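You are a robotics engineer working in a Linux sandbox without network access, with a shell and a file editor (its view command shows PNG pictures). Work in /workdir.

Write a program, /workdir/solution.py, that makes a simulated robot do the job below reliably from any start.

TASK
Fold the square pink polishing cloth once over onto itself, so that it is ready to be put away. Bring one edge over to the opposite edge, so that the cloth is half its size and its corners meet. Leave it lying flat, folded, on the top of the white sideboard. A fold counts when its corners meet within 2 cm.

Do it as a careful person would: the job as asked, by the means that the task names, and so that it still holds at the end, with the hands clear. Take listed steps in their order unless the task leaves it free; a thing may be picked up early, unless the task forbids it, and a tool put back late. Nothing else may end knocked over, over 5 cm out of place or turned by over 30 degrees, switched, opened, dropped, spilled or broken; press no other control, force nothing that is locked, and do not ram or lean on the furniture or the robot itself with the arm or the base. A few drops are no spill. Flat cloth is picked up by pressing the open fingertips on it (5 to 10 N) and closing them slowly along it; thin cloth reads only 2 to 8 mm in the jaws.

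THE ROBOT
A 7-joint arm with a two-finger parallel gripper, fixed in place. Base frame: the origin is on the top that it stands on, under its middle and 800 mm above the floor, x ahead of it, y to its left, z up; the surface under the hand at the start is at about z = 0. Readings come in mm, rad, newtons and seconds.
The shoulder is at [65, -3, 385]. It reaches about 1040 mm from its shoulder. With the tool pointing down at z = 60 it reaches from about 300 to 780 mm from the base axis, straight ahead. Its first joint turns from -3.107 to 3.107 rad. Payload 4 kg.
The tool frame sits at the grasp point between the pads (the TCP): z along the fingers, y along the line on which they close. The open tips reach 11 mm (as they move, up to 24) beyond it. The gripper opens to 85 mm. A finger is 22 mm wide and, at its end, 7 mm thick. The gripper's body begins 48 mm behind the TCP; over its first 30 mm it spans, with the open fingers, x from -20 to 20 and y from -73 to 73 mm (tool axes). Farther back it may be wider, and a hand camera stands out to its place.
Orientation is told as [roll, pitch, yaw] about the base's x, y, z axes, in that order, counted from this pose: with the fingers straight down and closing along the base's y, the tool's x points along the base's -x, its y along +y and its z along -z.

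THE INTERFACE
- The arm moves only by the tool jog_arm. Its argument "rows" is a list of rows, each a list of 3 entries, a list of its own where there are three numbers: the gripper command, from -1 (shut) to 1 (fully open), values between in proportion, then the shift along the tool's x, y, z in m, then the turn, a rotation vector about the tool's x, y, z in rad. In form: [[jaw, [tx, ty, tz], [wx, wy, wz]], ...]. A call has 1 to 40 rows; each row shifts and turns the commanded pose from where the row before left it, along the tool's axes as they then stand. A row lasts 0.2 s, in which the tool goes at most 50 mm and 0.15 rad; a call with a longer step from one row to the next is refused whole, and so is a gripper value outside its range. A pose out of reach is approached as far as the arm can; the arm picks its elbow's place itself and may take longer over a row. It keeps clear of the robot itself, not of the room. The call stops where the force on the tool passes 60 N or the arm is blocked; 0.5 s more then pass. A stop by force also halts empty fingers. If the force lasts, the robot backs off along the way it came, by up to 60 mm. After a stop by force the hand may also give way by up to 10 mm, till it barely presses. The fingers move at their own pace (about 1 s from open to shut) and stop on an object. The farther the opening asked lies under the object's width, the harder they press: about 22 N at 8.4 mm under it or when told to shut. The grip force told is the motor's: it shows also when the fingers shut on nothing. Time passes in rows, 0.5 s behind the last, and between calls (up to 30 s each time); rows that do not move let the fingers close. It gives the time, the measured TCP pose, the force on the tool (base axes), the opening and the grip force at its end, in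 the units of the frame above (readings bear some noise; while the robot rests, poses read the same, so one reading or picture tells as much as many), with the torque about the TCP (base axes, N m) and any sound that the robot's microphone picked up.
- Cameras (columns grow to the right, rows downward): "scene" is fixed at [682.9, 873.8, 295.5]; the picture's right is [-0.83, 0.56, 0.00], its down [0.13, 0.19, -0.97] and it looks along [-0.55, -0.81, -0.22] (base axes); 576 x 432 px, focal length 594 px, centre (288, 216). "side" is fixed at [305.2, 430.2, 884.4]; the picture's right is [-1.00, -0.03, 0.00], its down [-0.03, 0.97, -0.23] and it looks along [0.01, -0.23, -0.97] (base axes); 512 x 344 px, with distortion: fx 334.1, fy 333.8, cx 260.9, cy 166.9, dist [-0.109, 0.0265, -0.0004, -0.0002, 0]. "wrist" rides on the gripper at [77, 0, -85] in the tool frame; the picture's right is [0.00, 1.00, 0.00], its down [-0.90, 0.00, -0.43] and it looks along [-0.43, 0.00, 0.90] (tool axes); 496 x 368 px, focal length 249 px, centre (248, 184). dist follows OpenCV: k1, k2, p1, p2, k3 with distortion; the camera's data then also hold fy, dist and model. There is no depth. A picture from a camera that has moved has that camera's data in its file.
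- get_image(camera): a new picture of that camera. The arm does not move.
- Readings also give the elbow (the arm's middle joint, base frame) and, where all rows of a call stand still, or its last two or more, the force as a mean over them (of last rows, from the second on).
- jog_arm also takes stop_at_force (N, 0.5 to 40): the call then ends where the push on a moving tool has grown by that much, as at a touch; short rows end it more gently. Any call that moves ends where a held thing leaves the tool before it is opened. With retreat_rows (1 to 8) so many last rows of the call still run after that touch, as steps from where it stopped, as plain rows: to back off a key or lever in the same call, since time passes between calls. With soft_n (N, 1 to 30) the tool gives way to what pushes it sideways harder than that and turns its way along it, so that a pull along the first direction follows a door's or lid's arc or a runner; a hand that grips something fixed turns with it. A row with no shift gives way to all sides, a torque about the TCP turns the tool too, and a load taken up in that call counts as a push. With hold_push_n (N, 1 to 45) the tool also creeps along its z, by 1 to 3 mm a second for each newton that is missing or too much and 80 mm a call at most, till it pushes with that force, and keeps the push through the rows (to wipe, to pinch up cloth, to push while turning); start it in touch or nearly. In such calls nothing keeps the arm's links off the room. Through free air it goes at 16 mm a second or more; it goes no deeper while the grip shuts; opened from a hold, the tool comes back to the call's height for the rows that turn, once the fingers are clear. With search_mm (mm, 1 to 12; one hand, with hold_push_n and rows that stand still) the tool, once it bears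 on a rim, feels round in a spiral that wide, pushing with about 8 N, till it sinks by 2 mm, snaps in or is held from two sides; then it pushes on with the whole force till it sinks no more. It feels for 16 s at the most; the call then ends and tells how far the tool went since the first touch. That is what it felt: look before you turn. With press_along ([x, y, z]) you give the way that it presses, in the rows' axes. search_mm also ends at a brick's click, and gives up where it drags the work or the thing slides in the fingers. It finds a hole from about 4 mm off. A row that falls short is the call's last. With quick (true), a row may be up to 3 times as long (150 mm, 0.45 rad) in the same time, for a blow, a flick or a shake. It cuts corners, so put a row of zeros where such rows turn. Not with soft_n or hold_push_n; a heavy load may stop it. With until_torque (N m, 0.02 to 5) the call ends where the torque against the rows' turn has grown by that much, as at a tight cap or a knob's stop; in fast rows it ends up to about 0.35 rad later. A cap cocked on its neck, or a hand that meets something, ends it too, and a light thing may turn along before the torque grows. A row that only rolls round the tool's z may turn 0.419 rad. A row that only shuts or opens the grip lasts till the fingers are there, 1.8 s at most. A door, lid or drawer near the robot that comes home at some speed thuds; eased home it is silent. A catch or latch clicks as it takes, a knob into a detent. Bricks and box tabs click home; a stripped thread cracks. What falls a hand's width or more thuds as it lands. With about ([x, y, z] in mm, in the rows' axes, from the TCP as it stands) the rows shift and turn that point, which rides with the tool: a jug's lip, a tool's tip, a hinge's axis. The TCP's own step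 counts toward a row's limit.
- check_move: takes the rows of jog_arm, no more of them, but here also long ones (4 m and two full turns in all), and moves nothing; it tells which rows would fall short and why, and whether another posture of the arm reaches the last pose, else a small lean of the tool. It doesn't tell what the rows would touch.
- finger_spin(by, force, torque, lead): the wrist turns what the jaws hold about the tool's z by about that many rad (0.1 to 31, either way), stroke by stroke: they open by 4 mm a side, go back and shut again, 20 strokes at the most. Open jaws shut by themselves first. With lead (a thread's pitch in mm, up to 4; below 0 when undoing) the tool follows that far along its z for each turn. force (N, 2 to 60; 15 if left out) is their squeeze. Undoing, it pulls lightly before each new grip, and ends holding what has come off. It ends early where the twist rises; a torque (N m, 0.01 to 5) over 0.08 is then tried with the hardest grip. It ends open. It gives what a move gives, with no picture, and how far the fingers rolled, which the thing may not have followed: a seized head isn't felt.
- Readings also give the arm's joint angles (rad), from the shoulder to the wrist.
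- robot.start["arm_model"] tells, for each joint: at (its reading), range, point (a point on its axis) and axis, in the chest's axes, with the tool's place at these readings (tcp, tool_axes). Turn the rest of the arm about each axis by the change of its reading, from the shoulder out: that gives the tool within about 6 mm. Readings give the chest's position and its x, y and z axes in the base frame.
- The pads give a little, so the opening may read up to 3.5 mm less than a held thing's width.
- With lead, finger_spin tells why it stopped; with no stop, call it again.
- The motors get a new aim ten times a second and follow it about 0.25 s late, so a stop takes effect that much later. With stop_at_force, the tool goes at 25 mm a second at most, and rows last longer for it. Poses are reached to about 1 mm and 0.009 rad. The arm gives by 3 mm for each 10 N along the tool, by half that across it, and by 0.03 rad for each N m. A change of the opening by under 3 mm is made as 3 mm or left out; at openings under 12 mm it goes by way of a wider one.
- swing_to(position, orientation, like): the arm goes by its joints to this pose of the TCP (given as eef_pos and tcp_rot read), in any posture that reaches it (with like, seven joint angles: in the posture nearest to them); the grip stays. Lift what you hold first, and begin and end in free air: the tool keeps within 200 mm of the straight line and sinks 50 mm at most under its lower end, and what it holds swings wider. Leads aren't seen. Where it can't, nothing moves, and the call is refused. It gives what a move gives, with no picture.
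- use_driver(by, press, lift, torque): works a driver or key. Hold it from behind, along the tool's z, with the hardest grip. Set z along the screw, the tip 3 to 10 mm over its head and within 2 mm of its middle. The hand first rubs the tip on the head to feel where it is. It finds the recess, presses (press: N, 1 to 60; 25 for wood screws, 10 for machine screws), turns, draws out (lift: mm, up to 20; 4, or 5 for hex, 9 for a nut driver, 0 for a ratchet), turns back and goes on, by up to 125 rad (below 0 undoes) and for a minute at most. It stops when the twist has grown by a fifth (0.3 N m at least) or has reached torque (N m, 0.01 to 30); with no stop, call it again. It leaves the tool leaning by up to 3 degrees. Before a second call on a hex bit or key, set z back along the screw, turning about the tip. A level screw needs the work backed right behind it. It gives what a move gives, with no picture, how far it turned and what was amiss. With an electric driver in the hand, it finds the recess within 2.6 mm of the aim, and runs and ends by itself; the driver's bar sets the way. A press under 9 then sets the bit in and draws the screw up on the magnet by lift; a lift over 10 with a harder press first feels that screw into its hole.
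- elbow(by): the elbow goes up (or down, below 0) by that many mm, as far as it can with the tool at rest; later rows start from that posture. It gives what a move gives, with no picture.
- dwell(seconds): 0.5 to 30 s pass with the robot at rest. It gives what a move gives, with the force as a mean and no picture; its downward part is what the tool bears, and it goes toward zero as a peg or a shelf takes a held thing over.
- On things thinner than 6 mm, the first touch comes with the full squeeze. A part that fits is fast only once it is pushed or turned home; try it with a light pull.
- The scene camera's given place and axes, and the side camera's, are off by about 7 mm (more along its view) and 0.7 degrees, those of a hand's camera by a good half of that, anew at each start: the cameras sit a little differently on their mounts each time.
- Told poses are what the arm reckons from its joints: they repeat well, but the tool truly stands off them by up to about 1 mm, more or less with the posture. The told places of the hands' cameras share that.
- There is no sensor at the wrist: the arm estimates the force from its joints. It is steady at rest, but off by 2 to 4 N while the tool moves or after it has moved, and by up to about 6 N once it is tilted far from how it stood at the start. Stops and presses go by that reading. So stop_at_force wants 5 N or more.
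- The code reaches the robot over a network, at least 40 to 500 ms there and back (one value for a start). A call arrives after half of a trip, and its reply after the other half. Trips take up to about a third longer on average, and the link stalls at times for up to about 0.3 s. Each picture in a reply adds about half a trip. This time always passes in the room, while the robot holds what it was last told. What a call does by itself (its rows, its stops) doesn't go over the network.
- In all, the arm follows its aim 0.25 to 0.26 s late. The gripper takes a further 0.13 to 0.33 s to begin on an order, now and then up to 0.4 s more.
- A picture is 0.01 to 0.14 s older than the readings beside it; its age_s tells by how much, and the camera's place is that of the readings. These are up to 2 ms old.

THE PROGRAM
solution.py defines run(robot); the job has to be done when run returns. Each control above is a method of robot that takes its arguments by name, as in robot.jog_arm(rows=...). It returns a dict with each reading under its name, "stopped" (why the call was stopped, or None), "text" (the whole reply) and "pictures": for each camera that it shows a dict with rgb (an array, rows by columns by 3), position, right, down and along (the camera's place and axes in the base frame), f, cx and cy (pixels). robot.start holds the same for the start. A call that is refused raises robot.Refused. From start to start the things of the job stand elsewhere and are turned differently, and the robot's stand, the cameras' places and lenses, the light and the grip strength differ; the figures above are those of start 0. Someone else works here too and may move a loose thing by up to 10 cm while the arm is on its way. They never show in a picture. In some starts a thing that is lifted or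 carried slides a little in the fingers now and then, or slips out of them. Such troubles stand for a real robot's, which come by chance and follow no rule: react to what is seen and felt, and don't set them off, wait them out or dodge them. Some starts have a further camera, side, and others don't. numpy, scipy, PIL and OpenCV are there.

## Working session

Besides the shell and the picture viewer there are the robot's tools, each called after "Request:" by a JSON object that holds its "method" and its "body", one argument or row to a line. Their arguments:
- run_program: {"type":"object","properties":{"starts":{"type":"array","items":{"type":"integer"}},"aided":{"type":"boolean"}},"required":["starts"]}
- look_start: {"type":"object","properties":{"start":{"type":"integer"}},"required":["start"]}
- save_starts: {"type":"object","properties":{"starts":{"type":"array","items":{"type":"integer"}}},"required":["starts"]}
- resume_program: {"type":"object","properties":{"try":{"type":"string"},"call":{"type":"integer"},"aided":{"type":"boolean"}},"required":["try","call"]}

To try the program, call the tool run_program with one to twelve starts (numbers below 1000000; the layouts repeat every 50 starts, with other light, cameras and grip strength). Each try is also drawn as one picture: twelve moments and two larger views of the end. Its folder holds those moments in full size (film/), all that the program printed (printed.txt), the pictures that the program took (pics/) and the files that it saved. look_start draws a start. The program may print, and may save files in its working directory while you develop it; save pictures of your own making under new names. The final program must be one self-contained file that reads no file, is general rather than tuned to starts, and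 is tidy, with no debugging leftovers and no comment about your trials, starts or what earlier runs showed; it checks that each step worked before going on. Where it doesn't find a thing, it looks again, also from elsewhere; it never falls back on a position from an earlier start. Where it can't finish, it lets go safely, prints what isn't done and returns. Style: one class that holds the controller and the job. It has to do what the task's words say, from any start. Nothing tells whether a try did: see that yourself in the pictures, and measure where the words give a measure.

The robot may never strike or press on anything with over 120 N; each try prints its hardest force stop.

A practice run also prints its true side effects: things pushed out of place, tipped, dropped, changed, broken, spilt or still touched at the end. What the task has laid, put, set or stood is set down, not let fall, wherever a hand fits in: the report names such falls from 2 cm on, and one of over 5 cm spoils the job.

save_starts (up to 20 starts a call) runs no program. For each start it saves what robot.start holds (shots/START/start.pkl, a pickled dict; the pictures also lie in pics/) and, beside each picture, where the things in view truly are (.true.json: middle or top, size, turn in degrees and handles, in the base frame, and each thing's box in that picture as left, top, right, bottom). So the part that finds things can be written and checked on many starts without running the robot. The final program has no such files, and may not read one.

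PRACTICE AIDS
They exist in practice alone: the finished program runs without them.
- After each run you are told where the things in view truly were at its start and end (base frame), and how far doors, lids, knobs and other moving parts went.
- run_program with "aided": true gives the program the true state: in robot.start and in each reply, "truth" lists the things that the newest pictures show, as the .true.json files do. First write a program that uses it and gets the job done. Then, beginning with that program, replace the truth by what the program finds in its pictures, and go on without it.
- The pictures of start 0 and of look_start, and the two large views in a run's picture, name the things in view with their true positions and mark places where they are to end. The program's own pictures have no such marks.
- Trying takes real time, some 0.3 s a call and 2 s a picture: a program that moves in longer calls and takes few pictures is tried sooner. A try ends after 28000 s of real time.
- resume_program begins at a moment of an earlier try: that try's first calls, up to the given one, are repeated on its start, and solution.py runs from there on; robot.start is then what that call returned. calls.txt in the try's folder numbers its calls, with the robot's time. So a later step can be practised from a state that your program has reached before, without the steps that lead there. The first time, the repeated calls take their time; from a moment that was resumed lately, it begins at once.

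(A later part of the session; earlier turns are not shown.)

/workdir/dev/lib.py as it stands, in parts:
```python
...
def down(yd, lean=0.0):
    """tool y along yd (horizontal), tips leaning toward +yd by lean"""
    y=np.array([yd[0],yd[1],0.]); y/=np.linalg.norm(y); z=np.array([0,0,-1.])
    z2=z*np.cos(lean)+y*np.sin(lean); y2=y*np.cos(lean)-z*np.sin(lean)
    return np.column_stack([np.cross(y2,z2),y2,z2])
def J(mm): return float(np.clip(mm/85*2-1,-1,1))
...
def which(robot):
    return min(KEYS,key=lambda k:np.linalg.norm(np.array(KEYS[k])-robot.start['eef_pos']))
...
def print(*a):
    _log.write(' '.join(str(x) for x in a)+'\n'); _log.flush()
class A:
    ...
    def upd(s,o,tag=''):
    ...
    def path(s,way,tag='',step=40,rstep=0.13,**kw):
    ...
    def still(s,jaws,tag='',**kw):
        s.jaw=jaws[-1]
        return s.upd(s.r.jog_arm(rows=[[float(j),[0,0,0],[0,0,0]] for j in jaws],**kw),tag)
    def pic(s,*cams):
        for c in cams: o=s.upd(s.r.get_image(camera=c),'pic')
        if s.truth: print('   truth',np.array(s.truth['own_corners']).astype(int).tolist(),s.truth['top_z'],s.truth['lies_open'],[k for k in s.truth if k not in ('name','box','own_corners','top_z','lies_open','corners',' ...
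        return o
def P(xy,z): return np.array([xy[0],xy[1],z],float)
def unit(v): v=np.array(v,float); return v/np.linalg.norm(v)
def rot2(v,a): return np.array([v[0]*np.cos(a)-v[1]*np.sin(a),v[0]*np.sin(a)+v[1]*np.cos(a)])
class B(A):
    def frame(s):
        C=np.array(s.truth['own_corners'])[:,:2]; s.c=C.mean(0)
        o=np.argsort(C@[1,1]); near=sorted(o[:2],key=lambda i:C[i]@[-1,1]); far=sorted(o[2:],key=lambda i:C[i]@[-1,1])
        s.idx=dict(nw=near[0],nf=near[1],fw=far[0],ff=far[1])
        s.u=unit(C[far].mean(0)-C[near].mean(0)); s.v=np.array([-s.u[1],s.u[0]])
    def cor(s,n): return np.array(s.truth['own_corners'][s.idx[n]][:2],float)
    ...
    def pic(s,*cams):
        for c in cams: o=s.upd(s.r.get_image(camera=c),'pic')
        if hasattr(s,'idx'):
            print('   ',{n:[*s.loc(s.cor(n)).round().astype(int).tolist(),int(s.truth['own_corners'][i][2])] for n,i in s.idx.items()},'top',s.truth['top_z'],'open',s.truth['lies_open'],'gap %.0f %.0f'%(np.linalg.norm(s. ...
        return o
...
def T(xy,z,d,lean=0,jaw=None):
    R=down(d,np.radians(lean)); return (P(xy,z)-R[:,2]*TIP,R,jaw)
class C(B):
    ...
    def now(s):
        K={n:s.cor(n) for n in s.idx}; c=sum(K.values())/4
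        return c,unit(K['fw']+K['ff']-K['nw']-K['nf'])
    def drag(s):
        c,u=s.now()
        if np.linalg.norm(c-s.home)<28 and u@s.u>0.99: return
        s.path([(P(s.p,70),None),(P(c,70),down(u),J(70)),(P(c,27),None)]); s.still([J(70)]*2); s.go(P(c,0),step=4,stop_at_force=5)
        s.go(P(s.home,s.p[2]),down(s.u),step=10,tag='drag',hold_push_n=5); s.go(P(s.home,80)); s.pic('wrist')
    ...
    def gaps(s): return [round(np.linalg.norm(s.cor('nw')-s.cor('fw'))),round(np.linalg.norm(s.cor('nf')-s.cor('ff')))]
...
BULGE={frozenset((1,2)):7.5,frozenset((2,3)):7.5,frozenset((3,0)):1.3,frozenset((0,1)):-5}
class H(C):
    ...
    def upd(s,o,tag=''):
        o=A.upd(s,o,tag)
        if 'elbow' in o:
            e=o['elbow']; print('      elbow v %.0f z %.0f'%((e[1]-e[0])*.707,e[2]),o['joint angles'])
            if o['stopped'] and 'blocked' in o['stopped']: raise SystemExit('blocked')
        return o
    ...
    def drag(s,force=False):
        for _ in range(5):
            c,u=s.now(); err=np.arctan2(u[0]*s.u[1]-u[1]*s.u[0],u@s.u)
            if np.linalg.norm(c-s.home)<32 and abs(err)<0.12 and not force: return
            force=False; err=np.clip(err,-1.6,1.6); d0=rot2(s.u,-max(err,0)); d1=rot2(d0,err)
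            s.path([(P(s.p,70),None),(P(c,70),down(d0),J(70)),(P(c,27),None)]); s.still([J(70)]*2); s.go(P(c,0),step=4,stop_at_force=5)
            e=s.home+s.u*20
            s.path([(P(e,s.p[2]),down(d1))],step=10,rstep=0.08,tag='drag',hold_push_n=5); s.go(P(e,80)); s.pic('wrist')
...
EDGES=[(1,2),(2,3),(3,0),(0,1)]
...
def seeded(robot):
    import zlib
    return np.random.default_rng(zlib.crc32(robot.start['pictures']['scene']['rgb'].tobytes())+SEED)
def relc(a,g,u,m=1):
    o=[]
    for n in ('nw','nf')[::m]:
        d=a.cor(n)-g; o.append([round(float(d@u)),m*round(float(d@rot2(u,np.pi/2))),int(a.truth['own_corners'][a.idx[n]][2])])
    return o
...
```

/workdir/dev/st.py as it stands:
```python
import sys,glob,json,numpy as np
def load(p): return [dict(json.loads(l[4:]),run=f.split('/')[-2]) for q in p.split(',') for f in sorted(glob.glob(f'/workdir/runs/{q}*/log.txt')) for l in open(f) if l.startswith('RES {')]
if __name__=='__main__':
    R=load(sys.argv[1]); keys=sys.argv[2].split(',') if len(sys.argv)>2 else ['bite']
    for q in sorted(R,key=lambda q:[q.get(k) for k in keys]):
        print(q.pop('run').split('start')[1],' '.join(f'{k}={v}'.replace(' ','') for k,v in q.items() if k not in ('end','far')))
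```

Request:
{"method": "run_program", "body": {
  "starts": [0,1,2,3,4,5,6,8],
  "aided": true
}}

```text
start 0: the program ran to its end; ended at 58 s after 34 calls; force stops 0; side effects: none; picture: runs/023_start0/film.png
truly, at the start (base frame, mm): polishing cloth middle [403.0, 273.0, 1.0], its own corners [[396.0, 448.0, 1.0], [233.0, 274.0, 1.0], [408.0, 107.0, 1.0], [571.0, 282.0, 1.0]], 100% lying open; sideboard top top [370.0, 266.0, 0.0], turned -135.0 degrees; top sideboard drawer middle [324.0, 313.0, -170.0], slid to 0.0 (shut 0.0, open 308.0)
truly, at the end (base frame, mm): polishing cloth middle [390.0, 353.0, 4.0], its own corners [[324.0, 473.0, 1.0], [312.0, 432.0, 1.0], [520.0, 335.0, 4.0], [514.0, 323.0, 1.0]], 52% lying open; sideboard top top [370.0, 266.0, 0.0], turned -135.0 degrees; second right findings cabinet drawer middle [664.0, 403.0, 175.0], slid to 0.0 (shut 0.0, open 125.0); third right findings cabinet drawer middle [664.0, 403.0, 102.0], slid to 0.0 (shut 0.0, open 125.0); top right findings cabinet drawer middle [664.0, 403.0, 248.0], slid to 0.0 (shut 0.0, open 125.0); bottom right findings cabinet drawer middle [664.0, 403.0, 29.0], slid to 0.0 (shut 0.0, open 125.0); second third findings cabinet drawer middle [733.0, 472.0, 175.0], slid to 0.0 (shut 0.0, open 125.0); third third findings cabinet drawer middle [733.0, 472.0, 102.0], slid to 0.0 (shut 0.0, open 125.0); top third findings cabinet drawer middle [733.0, 472.0, 248.0], slid to 0.0 (shut 0.0, open 125.0); top sideboard drawer middle [324.0, 313.0, -170.0], slid to 0.0 (shut 0.0, open 308.0); bottom third findings cabinet drawer middle [733.0, 472.0, 29.0], slid to 0.0 (shut 0.0, open 125.0); second second findings cabinet drawer middle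 [801.0, 540.0, 175.0], slid to 0.0 (shut 0.0, open 125.0); third second findings cabinet drawer middle [801.0, 540.0, 102.0], slid to 0.0 (shut 0.0, open 125.0); top second findings cabinet drawer middle [801.0, 540.0, 248.0], slid to 0.0 (shut 0.0, open 125.0); bottom second findings cabinet drawer middle [801.0, 540.0, 29.0], slid to 0.0 (shut 0.0, open 125.0)
truly, parts that move: top sideboard drawer slides from 0 (shut) to 308 (open) mm: 0 at the start, 0 to 0 on the way, 0 at the end; third right findings cabinet drawer slides from 0 (shut) to 125 (open) mm: 0 at the start, 0 to 0 on the way, 0 at the end; second right findings cabinet drawer slides from 0 (shut) to 125 (open) mm: 0 at the start, 0 to 0 on the way, 0 at the end; bottom right findings cabinet drawer slides from 0 (shut) to 125 (open) mm: 0 at the start, 0 to 0 on the way, 0 at the end; top right findings cabinet drawer slides from 0 (shut) to 125 (open) mm: 0 at the start, 0 to 0 on the way, 0 at the end; third third findings cabinet drawer slides from 0 (shut) to 125 (open) mm: 0 at the start, 0 to 0 on the way, 0 at the end; second third findings cabinet drawer slides from 0 (shut) to 125 (open) mm: 0 at the start, 0 to 0 on the way, 0 at the end; bottom third findings cabinet drawer slides from 0 (shut) to 125 (open) mm: 0 at the start, 0 to 0 on the way, 0 at the end

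start 1: the program ran to its end; ended at 74 s after 34 calls; force stops 0; side effects: none; picture: runs/023_start1/film.png
truly, at the start (base frame, mm): polishing cloth middle [474.0, 344.0, 1.0], its own corners [[467.0, 519.0, 1.0], [304.0, 345.0, 1.0], [479.0, 178.0, 1.0], [642.0, 352.0, 1.0]], 100% lying open; sideboard top top [441.0, 337.0, 0.0], turned -135.0 degrees; top sideboard drawer middle [394.0, 383.0, -170.0], slid to 0.0 (shut 0.0, open 308.0); second right findings cabinet drawer middle [735.0, 474.0, 175.0], slid to 0.0 (shut 0.0, open 125.0); top right findings cabinet drawer middle [735.0, 474.0, 248.0], slid to 0.0 (shut 0.0, open 125.0); third right findings cabinet drawer middle [735.0, 474.0, 102.0], slid to 0.0 (shut 0.0, open 125.0)
truly, at the end (base frame, mm): polishing cloth middle [418.0, 332.0, 4.0], its own corners [[540.0, 275.0, 1.0], [386.0, 458.0, 1.0], [354.0, 404.0, 7.0], [472.0, 252.0, 2.0]], 47% lying open; sideboard top top [441.0, 337.0, 0.0], turned -135.0 degrees; second right findings cabinet drawer middle [735.0, 474.0, 175.0], slid to 0.0 (shut 0.0, open 125.0); third right findings cabinet drawer middle [735.0, 474.0, 102.0], slid to 0.0 (shut 0.0, open 125.0); top sideboard drawer middle [394.0, 383.0, -170.0], slid to 0.0 (shut 0.0, open 308.0); top right findings cabinet drawer middle [735.0, 474.0, 248.0], slid to 0.0 (shut 0.0, open 125.0); bottom right findings cabinet drawer middle [735.0, 474.0, 29.0], slid to 0.0 (shut 0.0, open 125.0); second third findings cabinet drawer middle [803.0, 542.0, 175.0], slid to 0.0 (shut 0.0, open 125.0); third third findings cabinet drawer middle [803.0, 542.0, 102.0], slid to 0.0 (shut 0.0, open 125.0); top third findings cabinet drawer middle [803.0, 542.0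, 248.0], slid to 0.0 (shut 0.0, open 125.0); bottom third findings cabinet drawer middle [803.0, 542.0, 29.0], slid to 0.0 (shut 0.0, open 125.0)
truly, parts that move: top sideboard drawer slides from 0 (shut) to 308 (open) mm: 0 at the start, 0 to 0 on the way, 0 at the end; second right findings cabinet drawer slides from 0 (shut) to 125 (open) mm: 0 at the start, 0 to 0 on the way, 0 at the end; top right findings cabinet drawer slides from 0 (shut) to 125 (open) mm: 0 at the start, 0 to 0 on the way, 0 at the end; third right findings cabinet drawer slides from 0 (shut) to 125 (open) mm: 0 at the start, 0 to 0 on the way, 0 at the end; bottom right findings cabinet drawer slides from 0 (shut) to 125 (open) mm: 0 at the start, 0 to 0 on the way, 0 at the end; bottom third findings cabinet drawer slides from 0 (shut) to 125 (open) mm: 0 at the start, 0 to 0 on the way, 0 at the end; third third findings cabinet drawer slides from 0 (shut) to 125 (open) mm: 0 at the start, 0 to 0 on the way, 0 at the end; second third findings cabinet drawer slides from 0 (shut) to 125 (open) mm: 0 at the start, 0 to 0 on the way, 0 at the end

start 2: the program ran to its end; ended at 80 s after 39 calls; force stops 0; side effects: none; picture: runs/023_start2/film.png
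truly, at the start (base frame, mm): polishing cloth middle [474.0, 344.0, 1.0], its own corners [[467.0, 519.0, 1.0], [304.0, 345.0, 1.0], [479.0, 178.0, 1.0], [642.0, 352.0, 1.0]], 100% lying open; sideboard top top [441.0, 337.0, 0.0], turned -135.0 degrees; top sideboard drawer middle [394.0, 383.0, -170.0], slid to 0.0 (shut 0.0, open 308.0)
truly, at the end (base frame, mm): polishing cloth middle [473.0, 464.0, 5.0], its own corners [[463.0, 323.0, 1.0], [632.0, 465.0, 1.0], [446.0, 619.0, 1.0], [344.0, 426.0, 1.0]], 79% lying open; sideboard top top [441.0, 337.0, 0.0], turned -135.0 degrees; second right findings cabinet drawer middle [735.0, 474.0, 175.0], slid to 0.0 (shut 0.0, open 125.0); top sideboard drawer middle [394.0, 383.0, -170.0], slid to 0.0 (shut 0.0, open 308.0); third right findings cabinet drawer middle [735.0, 474.0, 102.0], slid to 0.0 (shut 0.0, open 125.0); top right findings cabinet drawer middle [735.0, 474.0, 248.0], slid to 0.0 (shut 0.0, open 125.0); bottom right findings cabinet drawer middle [735.0, 474.0, 29.0], slid to 0.0 (shut 0.0, open 125.0)
truly, parts that move: top sideboard drawer slides from 0 (shut) to 308 (open) mm: 0 at the start, 0 to 0 on the way, 0 at the end; third right findings cabinet drawer slides from 0 (shut) to 125 (open) mm: 0 at the start, 0 to 0 on the way, 0 at the end; second right findings cabinet drawer slides from 0 (shut) to 125 (open) mm: 0 at the start, 0 to 0 on the way, 0 at the end; bottom right findings cabinet drawer slides from 0 (shut) to 125 (open) mm: 0 at the start, 0 to 0 on the way, 0 at the end; top right findings cabinet drawer slides from 0 (shut) to 125 (open) mm: 0 at the start, 0 to 0 on the way, 0 at the end

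start 3: the program ran to its end; ended at 72 s after 34 calls; force stops 0; side effects: none; picture: runs/023_start3/film.png
truly, at the start (base frame, mm): polishing cloth middle [403.0, 344.0, 1.0], its own corners [[396.0, 519.0, 1.0], [233.0, 345.0, 1.0], [408.0, 178.0, 1.0], [571.0, 352.0, 1.0]], 100% lying open; sideboard top top [371.0, 337.0, 0.0], turned -135.0 degrees
truly, at the end (base frame, mm): polishing cloth middle [388.0, 366.0, 3.0], its own corners [[333.0, 465.0, 20.0], [453.0, 283.0, 2.0], [499.0, 305.0, 1.0], [349.0, 492.0, 1.0]], 47% lying open; sideboard top top [371.0, 337.0, 0.0], turned -135.0 degrees; second right findings cabinet drawer middle [664.0, 473.0, 175.0], slid to 0.0 (shut 0.0, open 125.0); third right findings cabinet drawer middle [664.0, 473.0, 102.0], slid to 0.0 (shut 0.0, open 125.0); top right findings cabinet drawer middle [664.0, 473.0, 248.0], slid to 0.0 (shut 0.0, open 125.0); bottom right findings cabinet drawer middle [664.0, 473.0, 29.0], slid to 0.0 (shut 0.0, open 125.0); top sideboard drawer middle [324.0, 383.0, -170.0], slid to 0.0 (shut 0.0, open 308.0); second third findings cabinet drawer middle [733.0, 542.0, 175.0], slid to 0.0 (shut 0.0, open 125.0); third third findings cabinet drawer middle [733.0, 542.0, 102.0], slid to 0.0 (shut 0.0, open 125.0); top third findings cabinet drawer middle [733.0, 542.0, 248.0], slid to 0.0 (shut 0.0, open 125.0); bottom third findings cabinet drawer middle [733.0, 542.0, 29.0], slid to 0.0 (shut 0.0, open 125.0)
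truly, parts that move: top sideboard drawer slides from 0 (shut) to 308 (open) mm: 0 at the start, 0 to 0 on the way, 0 at the end; third right findings cabinet drawer slides from 0 (shut) to 125 (open) mm: 0 at the start, 0 to 0 on the way, 0 at the end; second right findings cabinet drawer slides from 0 (shut) to 125 (open) mm: 0 at the start, 0 to 0 on the way, 0 at the end; bottom right findings cabinet drawer slides from 0 (shut) to 125 (open) mm: 0 at the start, 0 to 0 on the way, 0 at the end; top right findings cabinet drawer slides from 0 (shut) to 125 (open) mm: 0 at the start, 0 to 0 on the way, 0 at the end; third third findings cabinet drawer slides from 0 (shut) to 125 (open) mm: 0 at the start, 0 to 0 on the way, 0 at the end; second third findings cabinet drawer slides from 0 (shut) to 125 (open) mm: 0 at the start, 0 to 0 on the way, 0 at the end; bottom third findings cabinet drawer slides from 0 (shut) to 125 (open) mm: 0 at the start, 0 to 0 on the way, 0 at the end

start 4: the program ran to its end; ended at 73 s after 42 calls; force stops 0; side effects: none; picture: runs/023_start4/film.png
truly, at the start (base frame, mm): polishing cloth middle [439.0, 309.0, 1.0], its own corners [[431.0, 484.0, 1.0], [268.0, 309.0, 1.0], [443.0, 143.0, 1.0], [606.0, 317.0, 1.0]], 100% lying open; sideboard top top [406.0, 301.0, 0.0], turned -135.0 degrees
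truly, at the end (base frame, mm): polishing cloth middle [414.0, 361.0, 5.0], its own corners [[373.0, 490.0, 1.0], [344.0, 447.0, 2.0], [454.0, 272.0, 2.0], [526.0, 303.0, 1.0]], 43% lying open; sideboard top top [406.0, 301.0, 0.0], turned -135.0 degrees; second right findings cabinet drawer middle [700.0, 438.0, 175.0], slid to 0.0 (shut 0.0, open 125.0); third right findings cabinet drawer middle [700.0, 438.0, 102.0], slid to 0.0 (shut 0.0, open 125.0); top right findings cabinet drawer middle [700.0, 438.0, 248.0], slid to 0.0 (shut 0.0, open 125.0); bottom right findings cabinet drawer middle [700.0, 438.0, 29.0], slid to 0.0 (shut 0.0, open 125.0); top sideboard drawer middle [359.0, 348.0, -170.0], slid to 0.0 (shut 0.0, open 308.0); second third findings cabinet drawer middle [768.0, 507.0, 175.0], slid to 0.0 (shut 0.0, open 125.0); third third findings cabinet drawer middle [768.0, 507.0, 102.0], slid to 0.0 (shut 0.0, open 125.0); top third findings cabinet drawer middle [768.0, 507.0, 248.0], slid to 0.0 (shut 0.0, open 125.0); bottom third findings cabinet drawer middle [768.0, 507.0, 29.0], slid to 0.0 (shut 0.0, open 125.0)
truly, parts that move: top sideboard drawer slides from 0 (shut) to 308 (open) mm: 0 at the start, 0 to 0 on the way, 0 at the end; third right findings cabinet drawer slides from 0 (shut) to 125 (open) mm: 0 at the start, 0 to 0 on the way, 0 at the end; second right findings cabinet drawer slides from 0 (shut) to 125 (open) mm: 0 at the start, 0 to 0 on the way, 0 at the end; bottom right findings cabinet drawer slides from 0 (shut) to 125 (open) mm: 0 at the start, 0 to 0 on the way, 0 at the end; top right findings cabinet drawer slides from 0 (shut) to 125 (open) mm: 0 at the start, 0 to 0 on the way, 0 at the end; third third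 findings cabinet drawer slides from 0 (shut) to 125 (open) mm: 0 at the start, 0 to 0 on the way, 0 at the end; second third findings cabinet drawer slides from 0 (shut) to 125 (open) mm: 0 at the start, 0 to 0 on the way, 0 at the end; bottom third findings cabinet drawer slides from 0 (shut) to 125 (open) mm: 0 at the start, 0 to 0 on the way, 0 at the end

start 5: the program ran to its end; ended at 106 s after 47 calls; force stops 0; side effects: none; picture: runs/023_start5/film.png
truly, at the start (base frame, mm): polishing cloth middle [439.0, 379.0, 1.0], its own corners [[432.0, 554.0, 1.0], [268.0, 380.0, 1.0], [443.0, 213.0, 1.0], [606.0, 388.0, 1.0]], 100% lying open; sideboard top top [406.0, 372.0, 0.0], turned -135.0 degrees; top sideboard drawer middle [359.0, 419.0, -170.0], slid to 0.0 (shut 0.0, open 308.0)
truly, at the end (base frame, mm): polishing cloth middle [364.0, 388.0, 5.0], its own corners [[450.0, 304.0, 2.0], [486.0, 333.0, 1.0], [324.0, 513.0, 1.0], [305.0, 425.0, 1.0]], 47% lying open; sideboard top top [406.0, 372.0, 0.0], turned -135.0 degrees; second right findings cabinet drawer middle [700.0, 509.0, 175.0], slid to 0.0 (shut 0.0, open 125.0); third right findings cabinet drawer middle [700.0, 509.0, 102.0], slid to 0.0 (shut 0.0, open 125.0); top right findings cabinet drawer middle [700.0, 509.0, 248.0], slid to 0.0 (shut 0.0, open 125.0); bottom right findings cabinet drawer middle [700.0, 509.0, 29.0], slid to 0.0 (shut 0.0, open 125.0); second third findings cabinet drawer middle [768.0, 577.0, 175.0], slid to 0.0 (shut 0.0, open 125.0); third third findings cabinet drawer middle [768.0, 577.0, 102.0], slid to 0.0 (shut 0.0, open 125.0); top third findings cabinet drawer middle [768.0, 577.0, 248.0], slid to 0.0 (shut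 0.0, open 125.0); bottom third findings cabinet drawer middle [768.0, 577.0, 29.0], slid to 0.0 (shut 0.0, open 125.0)
truly, parts that move: top sideboard drawer slides from 0 (shut) to 308 (open) mm: 0 at the start, 0 to 0 on the way, 0 at the end; third right findings cabinet drawer slides from 0 (shut) to 125 (open) mm: 0 at the start, 0 to 0 on the way, 0 at the end; second right findings cabinet drawer slides from 0 (shut) to 125 (open) mm: 0 at the start, 0 to 0 on the way, 0 at the end; bottom right findings cabinet drawer slides from 0 (shut) to 125 (open) mm: 0 at the start, 0 to 0 on the way, 0 at the end; top right findings cabinet drawer slides from 0 (shut) to 125 (open) mm: 0 at the start, 0 to 0 on the way, 0 at the end; bottom third findings cabinet drawer slides from 0 (shut) to 125 (open) mm: 0 at the start, 0 to 0 on the way, 0 at the end; third third findings cabinet drawer slides from 0 (shut) to 125 (open) mm: 0 at the start, 0 to 0 on the way, 0 at the end; second third findings cabinet drawer slides from 0 (shut) to 125 (open) mm: 0 at the start, 0 to 0 on the way, 0 at the end

start 6: the program ran to its end; ended at 82 s after 42 calls; force stops 0; side effects: none; picture: runs/023_start6/film.png
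truly, at the start (base frame, mm): polishing cloth middle [439.0, 309.0, 1.0], its own corners [[431.0, 484.0, 1.0], [268.0, 309.0, 1.0], [443.0, 143.0, 1.0], [606.0, 317.0, 1.0]], 100% lying open; sideboard top top [406.0, 301.0, 0.0], turned -135.0 degrees
truly, at the end (base frame, mm): polishing cloth middle [407.0, 342.0, 2.0], its own corners [[540.0, 302.0, 1.0], [365.0, 465.0, 1.0], [352.0, 462.0, 3.0], [521.0, 299.0, 10.0]], 52% lying open; sideboard top top [406.0, 301.0, 0.0], turned -135.0 degrees; bottom right findings cabinet drawer middle [700.0, 438.0, 29.0], slid to 0.0 (shut 0.0, open 125.0); top sideboard drawer middle [359.0, 348.0, -170.0], slid to 0.0 (shut 0.0, open 308.0)
truly, parts that move: top sideboard drawer slides from 0 (shut) to 308 (open) mm: 0 at the start, 0 to 0 on the way, 0 at the end; bottom right findings cabinet drawer slides from 0 (shut) to 125 (open) mm: 0 at the start, 0 to 0 on the way, 0 at the end

start 8: the program ran to its end; ended at 55 s after 33 calls; force stops 0; side effects: none; picture: runs/023_start8/film.png
truly, at the start (base frame, mm): polishing cloth middle [474.0, 344.0, 1.0], its own corners [[467.0, 519.0, 1.0], [304.0, 345.0, 1.0], [479.0, 178.0, 1.0], [642.0, 352.0, 1.0]], 100% lying open; sideboard top top [441.0, 337.0, 0.0], turned -135.0 degrees; top sideboard drawer middle [394.0, 383.0, -170.0], slid to 0.0 (shut 0.0, open 308.0)
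truly, at the end (base frame, mm): polishing cloth middle [444.0, 362.0, 3.0], its own corners [[398.0, 487.0, 1.0], [539.0, 325.0, 3.0], [570.0, 348.0, 1.0], [366.0, 472.0, 1.0]], 52% lying open; sideboard top top [441.0, 337.0, 0.0], turned -135.0 degrees; second right findings cabinet drawer middle [735.0, 474.0, 175.0], slid to 0.0 (shut 0.0, open 125.0); third right findings cabinet drawer middle [735.0, 474.0, 102.0], slid to 0.0 (shut 0.0, open 125.0); top right findings cabinet drawer middle [735.0, 474.0, 248.0], slid to 0.0 (shut 0.0, open 125.0); bottom right findings cabinet drawer middle [735.0, 474.0, 29.0], slid to 0.0 (shut 0.0, open 125.0); second third findings cabinet drawer middle [803.0, 542.0, 175.0], slid to 0.0 (shut 0.0, open 125.0); top third findings cabinet drawer middle [803.0, 542.0, 248.0], slid to 0.0 (shut 0.0, open 125.0)
truly, parts that move: top sideboard drawer slides from 0 (shut) to 308 (open) mm: 0 at the start, 0 to 0 on the way, 0 at the end; third right findings cabinet drawer slides from 0 (shut) to 125 (open) mm: 0 at the start, 0 to 0 on the way, 0 at the end; second right findings cabinet drawer slides from 0 (shut) to 125 (open) mm: 0 at the start, 0 to 0 on the way, 0 at the end; bottom right findings cabinet drawer slides from 0 (shut) to 125 (open) mm: 0 at the start, 0 to 0 on the way, 0 at the end; top right findings cabinet drawer slides from 0 (shut) to 125 (open) mm: 0 at the start, 0 to 0 on the way, 0 at the end; second third findings cabinet drawer slides from 0 (shut) to 125 (open) mm: 0 at the start, 0 to 0 on the way, 0 at the end; top third findings cabinet drawer slides from 0 (shut) to 125 (open) mm: 0 at the start, 0 to 0 on the way, 0 at the end
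```

```bash
cd /workdir; python3 dev/st.py 023 mode,e; grep -h -o "elbow v [-0-9]*" runs/023*/log.txt | sort -k3 -n | head -2; AT='[350,340,15.]' python3 dev/ms.py 023 scene 300
```

```text
4 e=0 mode=m S=90 zg=4 w=1.4 H=[[-1,-193,1],[85,18,13]] H2=[[1,-186,1],[101,17,10]] w2=1.4 B=[[46,-120,43],[53,104,10]] g=[78,52] top=19.0
6 e=1 mode=m S=90 zg=4 w=1.6 H=[[70,-217,2],[86,16,13]] H2=[[76,-215,2],[97,19,10]] w2=1.6 B=[[20,-116,3],[30,116,9]] g=[13,19] top=13.0
5 e=2 mode=m S=90 zg=4 w=2.0 H=[[72,-217,1],[85,17,16]] H2=[[79,-215,1],[102,19,10]] w2=1.5 B=[[47,-112,1],[43,112,10]] g=[46,90] top=26.0
8 e=3 mode=n S=90 zg=0 w=1.6 H=[[-22,-165,6],[84,14,17]] H2=[[-21,-160,1],[89,28,14]] w2=1.6 B=[[26,-107,11],[-3,95,10]] g=[35,39] top=22.0
0 e=0 mode=o S=85 w=2.0 H=[[71,-218,4],[81,17,15]] H2=[[-16,-220,1],[-35,18,1]] w2=7.2 A=[[-14,-100,1],[-2,115,17]] B=[[-1,-89,3],[65,119,9]] g=[13,43] top=21.0
1 e=1 mode=o S=85 w=1.4 H=[[-10,-188,1],[81,16,12]] H2=[[-16,-218,1],[-31,18,1]] w2=6.5 A=[[-14,-94,1],[-4,107,1]] B=[[-7,-82,1],[2,90,1]] g=[63,72] top=18.0
2 e=2 mode=o S=60 w=1.6 H=[[52,-217,5],[54,17,16]] H2=[[-19,-221,1],[-36,17,1]] w2=2.0 A=[[-27,-88,1],[-9,106,1]] B=[[-14,-74,1],[0,90,1]] g=[221,218] top=28.0
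3 e=3 mode=o S=60 w=2.8 H=[[51,-216,1],[56,20,12]] H2=[[-22,-219,1],[-36,18,1]] w2=7.1 A=[[-25,-93,1],[-8,110,1]] B=[[5,-92,1],[10,102,1]] g=[31,51] top=20.0
elbow v -163
elbow v -163
```

View /workdir/pics/m.png

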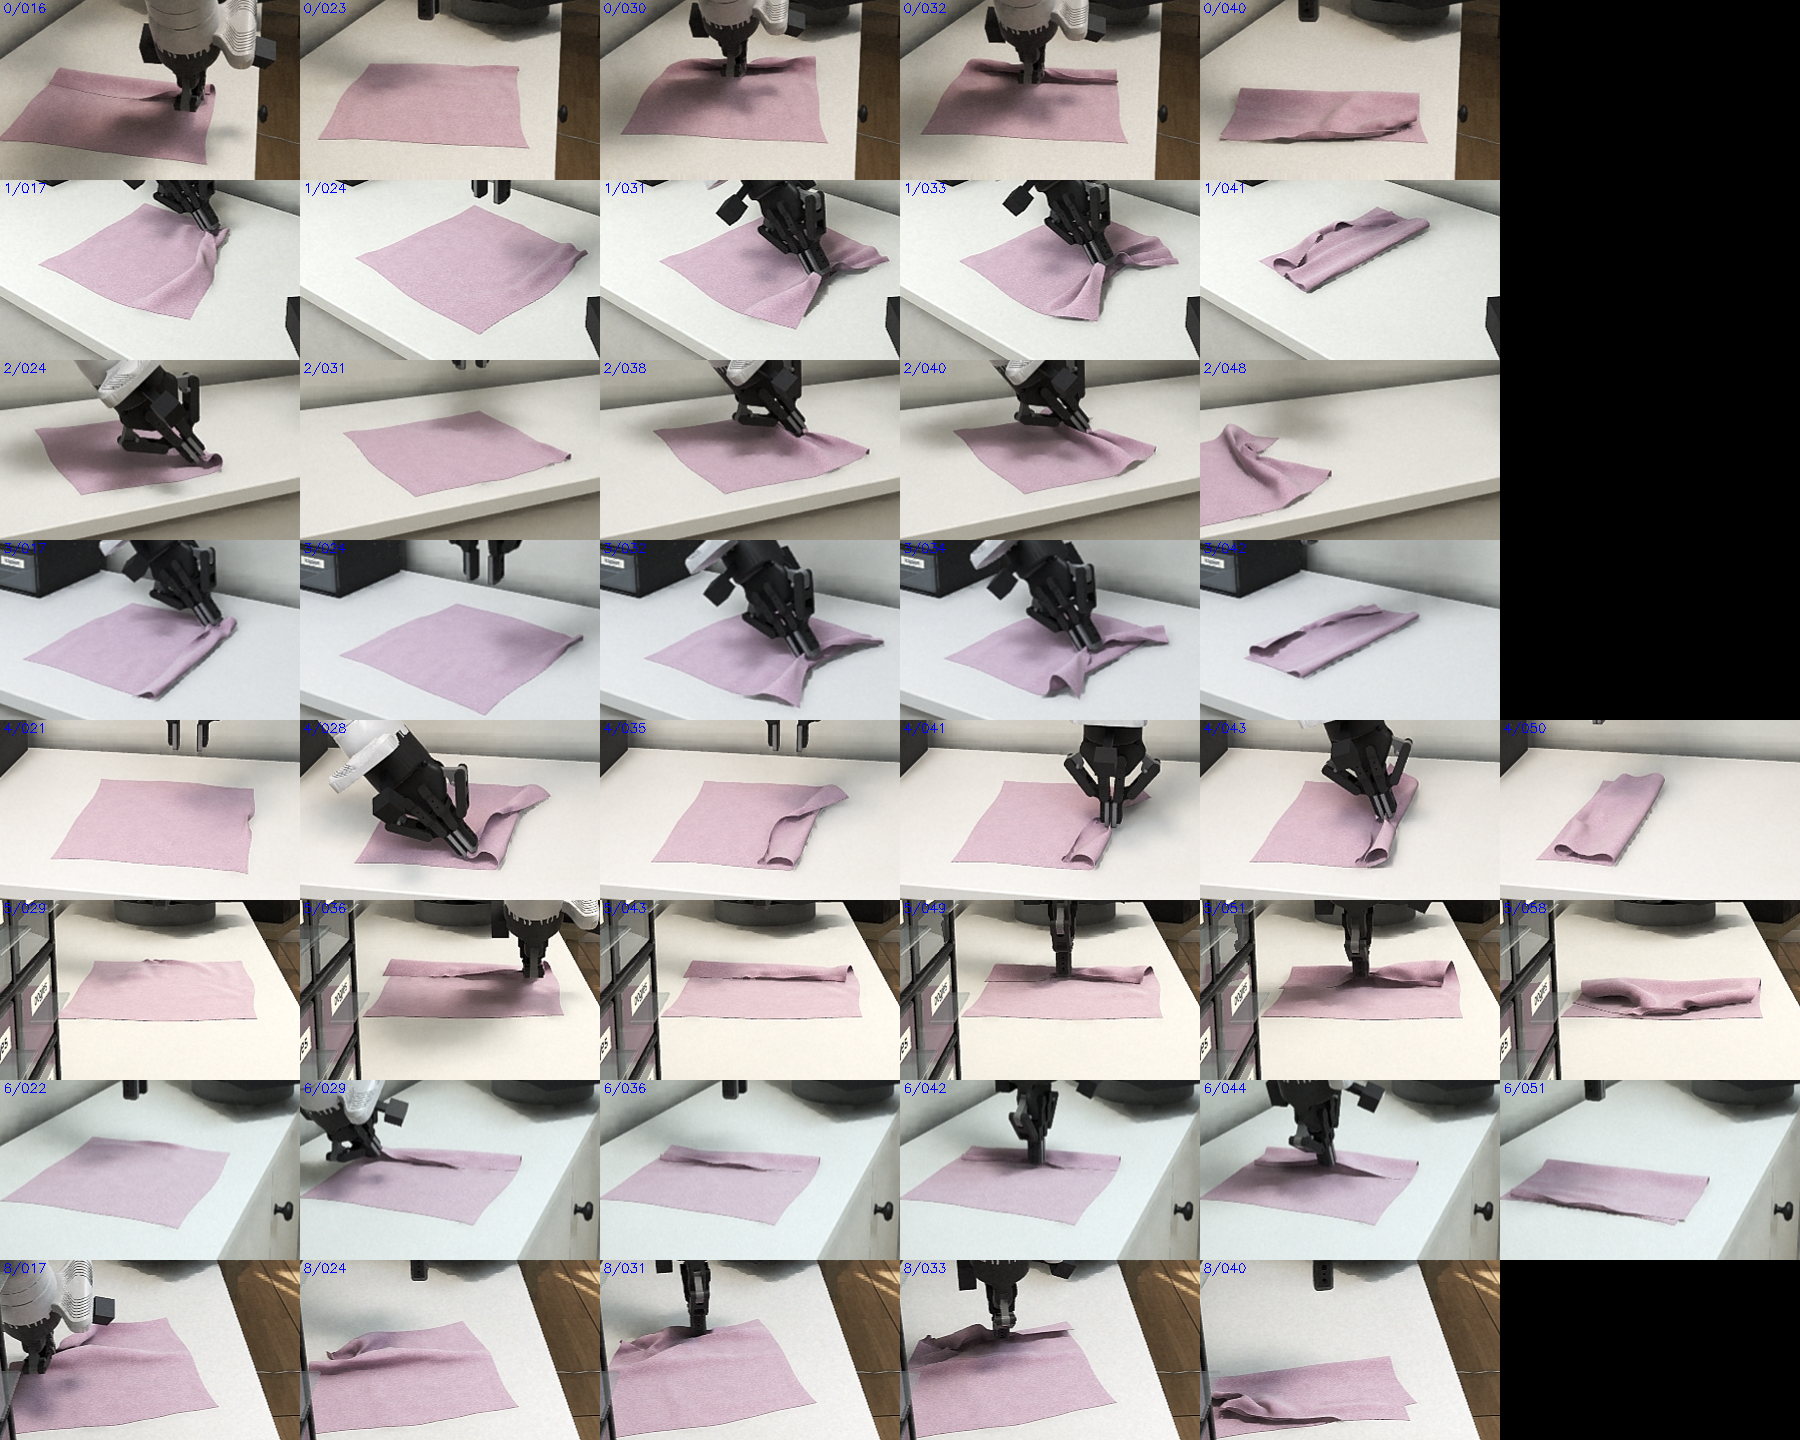

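```bash
cd /workdir; cat >> dev/lib.py <<'E'
class V(K):
    """fold from the front edge of the top toward the wall"""
    def setup(s,e,hu=510):
        s.frame(); U=unit([1,1]); s.n=unit([-1,1]); s.front=s.c@s.n+222; s.u=-s.n; s.v=U; s.hu=hu
        s.home=U*hu+s.n*(s.front-190); s.c=s.home; s.edge(e)
        q1=np.arctan2(s.home[1],s.home[0]); yaw=-3*np.pi/4
        s.upd(s.r.swing_to(position=[*map(float,s.home),150.],orientation=[0,0,yaw],like=[q1,0.6,0,1.75,0,0.8,np.pi+yaw-q1]),'swing'); s.pic('wrist')
    def edge(s,e):
        nf,nw=EDGES[e]; s.idx=dict(nf=nf,nw=nw,fw=(nw+1)%4,ff=(nw+2)%4); s.bulge=BULGE[frozenset(EDGES[e])]
    def out(s,over):
        c,u=s.now()
        if u@s.u<0.95: s.drag()
        for _ in range(3):
            c,u=s.now(); err=np.arctan2(u[0]*s.u[1]-u[1]*s.u[0],u@s.u); half=(c-(s.cor('nf')+s.cor('nw'))/2)@u+s.bulge
            goal=s.v*s.hu+s.n*(s.front+over-half)
            if abs((c-goal)@s.n)<3 and abs(err)<0.04: break
            d0=rot2(s.u,-err)
            s.path([(P(s.p,max(70,s.p[2])),None),(P(c,70),down(d0),J(70)),(P(c,27),None)]); s.go(P(c,0),step=4,stop_at_force=5)
            s.path([(P(goal,s.p[2]),down(s.u))],step=10,rstep=0.08,tag='drag',hold_push_n=5); s.go(P(goal,120)); s.pic('wrist')
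        m=(s.cor('nf')+s.cor('nw'))/2; s.over=m@s.n+s.bulge-s.front
        return m+s.n*(s.front-m@s.n)
OP=dict(a=([(6,10,15),(18,16,-15),(35,17,-40)],[(65,16,-40)]),
        b=([(4,6,10),(12,10,-20),(30,13,-42)],[(65,13,-42)]),
        c=([(8,16,15),(22,24,-15),(40,24,-45)],[(70,20,-45)]))
E
cat > dev/e20.py <<'E'
SEED=20
def run(robot):
    r=seeded(robot); k=which(robot)
    q={0:dict(e=0,over=24,p='a'),1:dict(e=1,over=24,p='a'),2:dict(e=2,over=24,p='a'),3:dict(e=3,over=24,p='a'),
       4:dict(e=0,over=16,p='b'),5:dict(e=2,over=16,p='b'),6:dict(e=2,over=32,p='b'),8:dict(e=2,over=20,p='c')}[k]
    a=V(robot); a.setup(q['e']); m=1 if q['e']%2==0 else -1
    e=a.out(q['over']); q['ov']=round(a.over); u=a.u; g=e-u*5
    a.path([T(g-u*45,80,u,55,J(50)),T(g-u*25,20,u,55),T(g,3,u,55)],tag='at'); a.pic('wrist','scene')
    a.still(list(np.linspace(J(50),-1,6))+[-1]*3,tag='close'); q['w']=a.last['width']; a.pic('wrist','scene')
    go=lambda pts,**kw:a.path([T(g+u*x,h,u,l) for x,h,l in pts],step=8,**kw)
    go(OP[q['p']][0]); a.pic('wrist','scene'); q['A']=relc(a,g,u,m)
    go(OP[q['p']][1]); a.pic('wrist','scene'); q['B']=relc(a,g,u,m)
    far=((a.cor('fw')+a.cor('ff'))/2-g)@u-(a.over-5-a.bulge)
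    go([(95,16,-35),(far-40,14,-30),(far,7,-30)]); a.pic('scene')
    a.still([J(25)]*3); a.go(P(a.p[:2]+u*30,100)); a.go(P(g+u*150,160),down(u)); a.pic('wrist','scene'); q['g']=a.gaps()[::m]; q['top']=a.truth['top_z']
    q['d']=[[round((a.cor(n)-a.cor(f))@u),round((a.cor(n)-a.cor(f))@a.v)] for n,f in (('nw','fw'),('nf','ff'))[::m]]
    print('RES',json.dumps(q))
E
cat dev/lib.py dev/e20.py > solution.py
```

```text
(no output)
```

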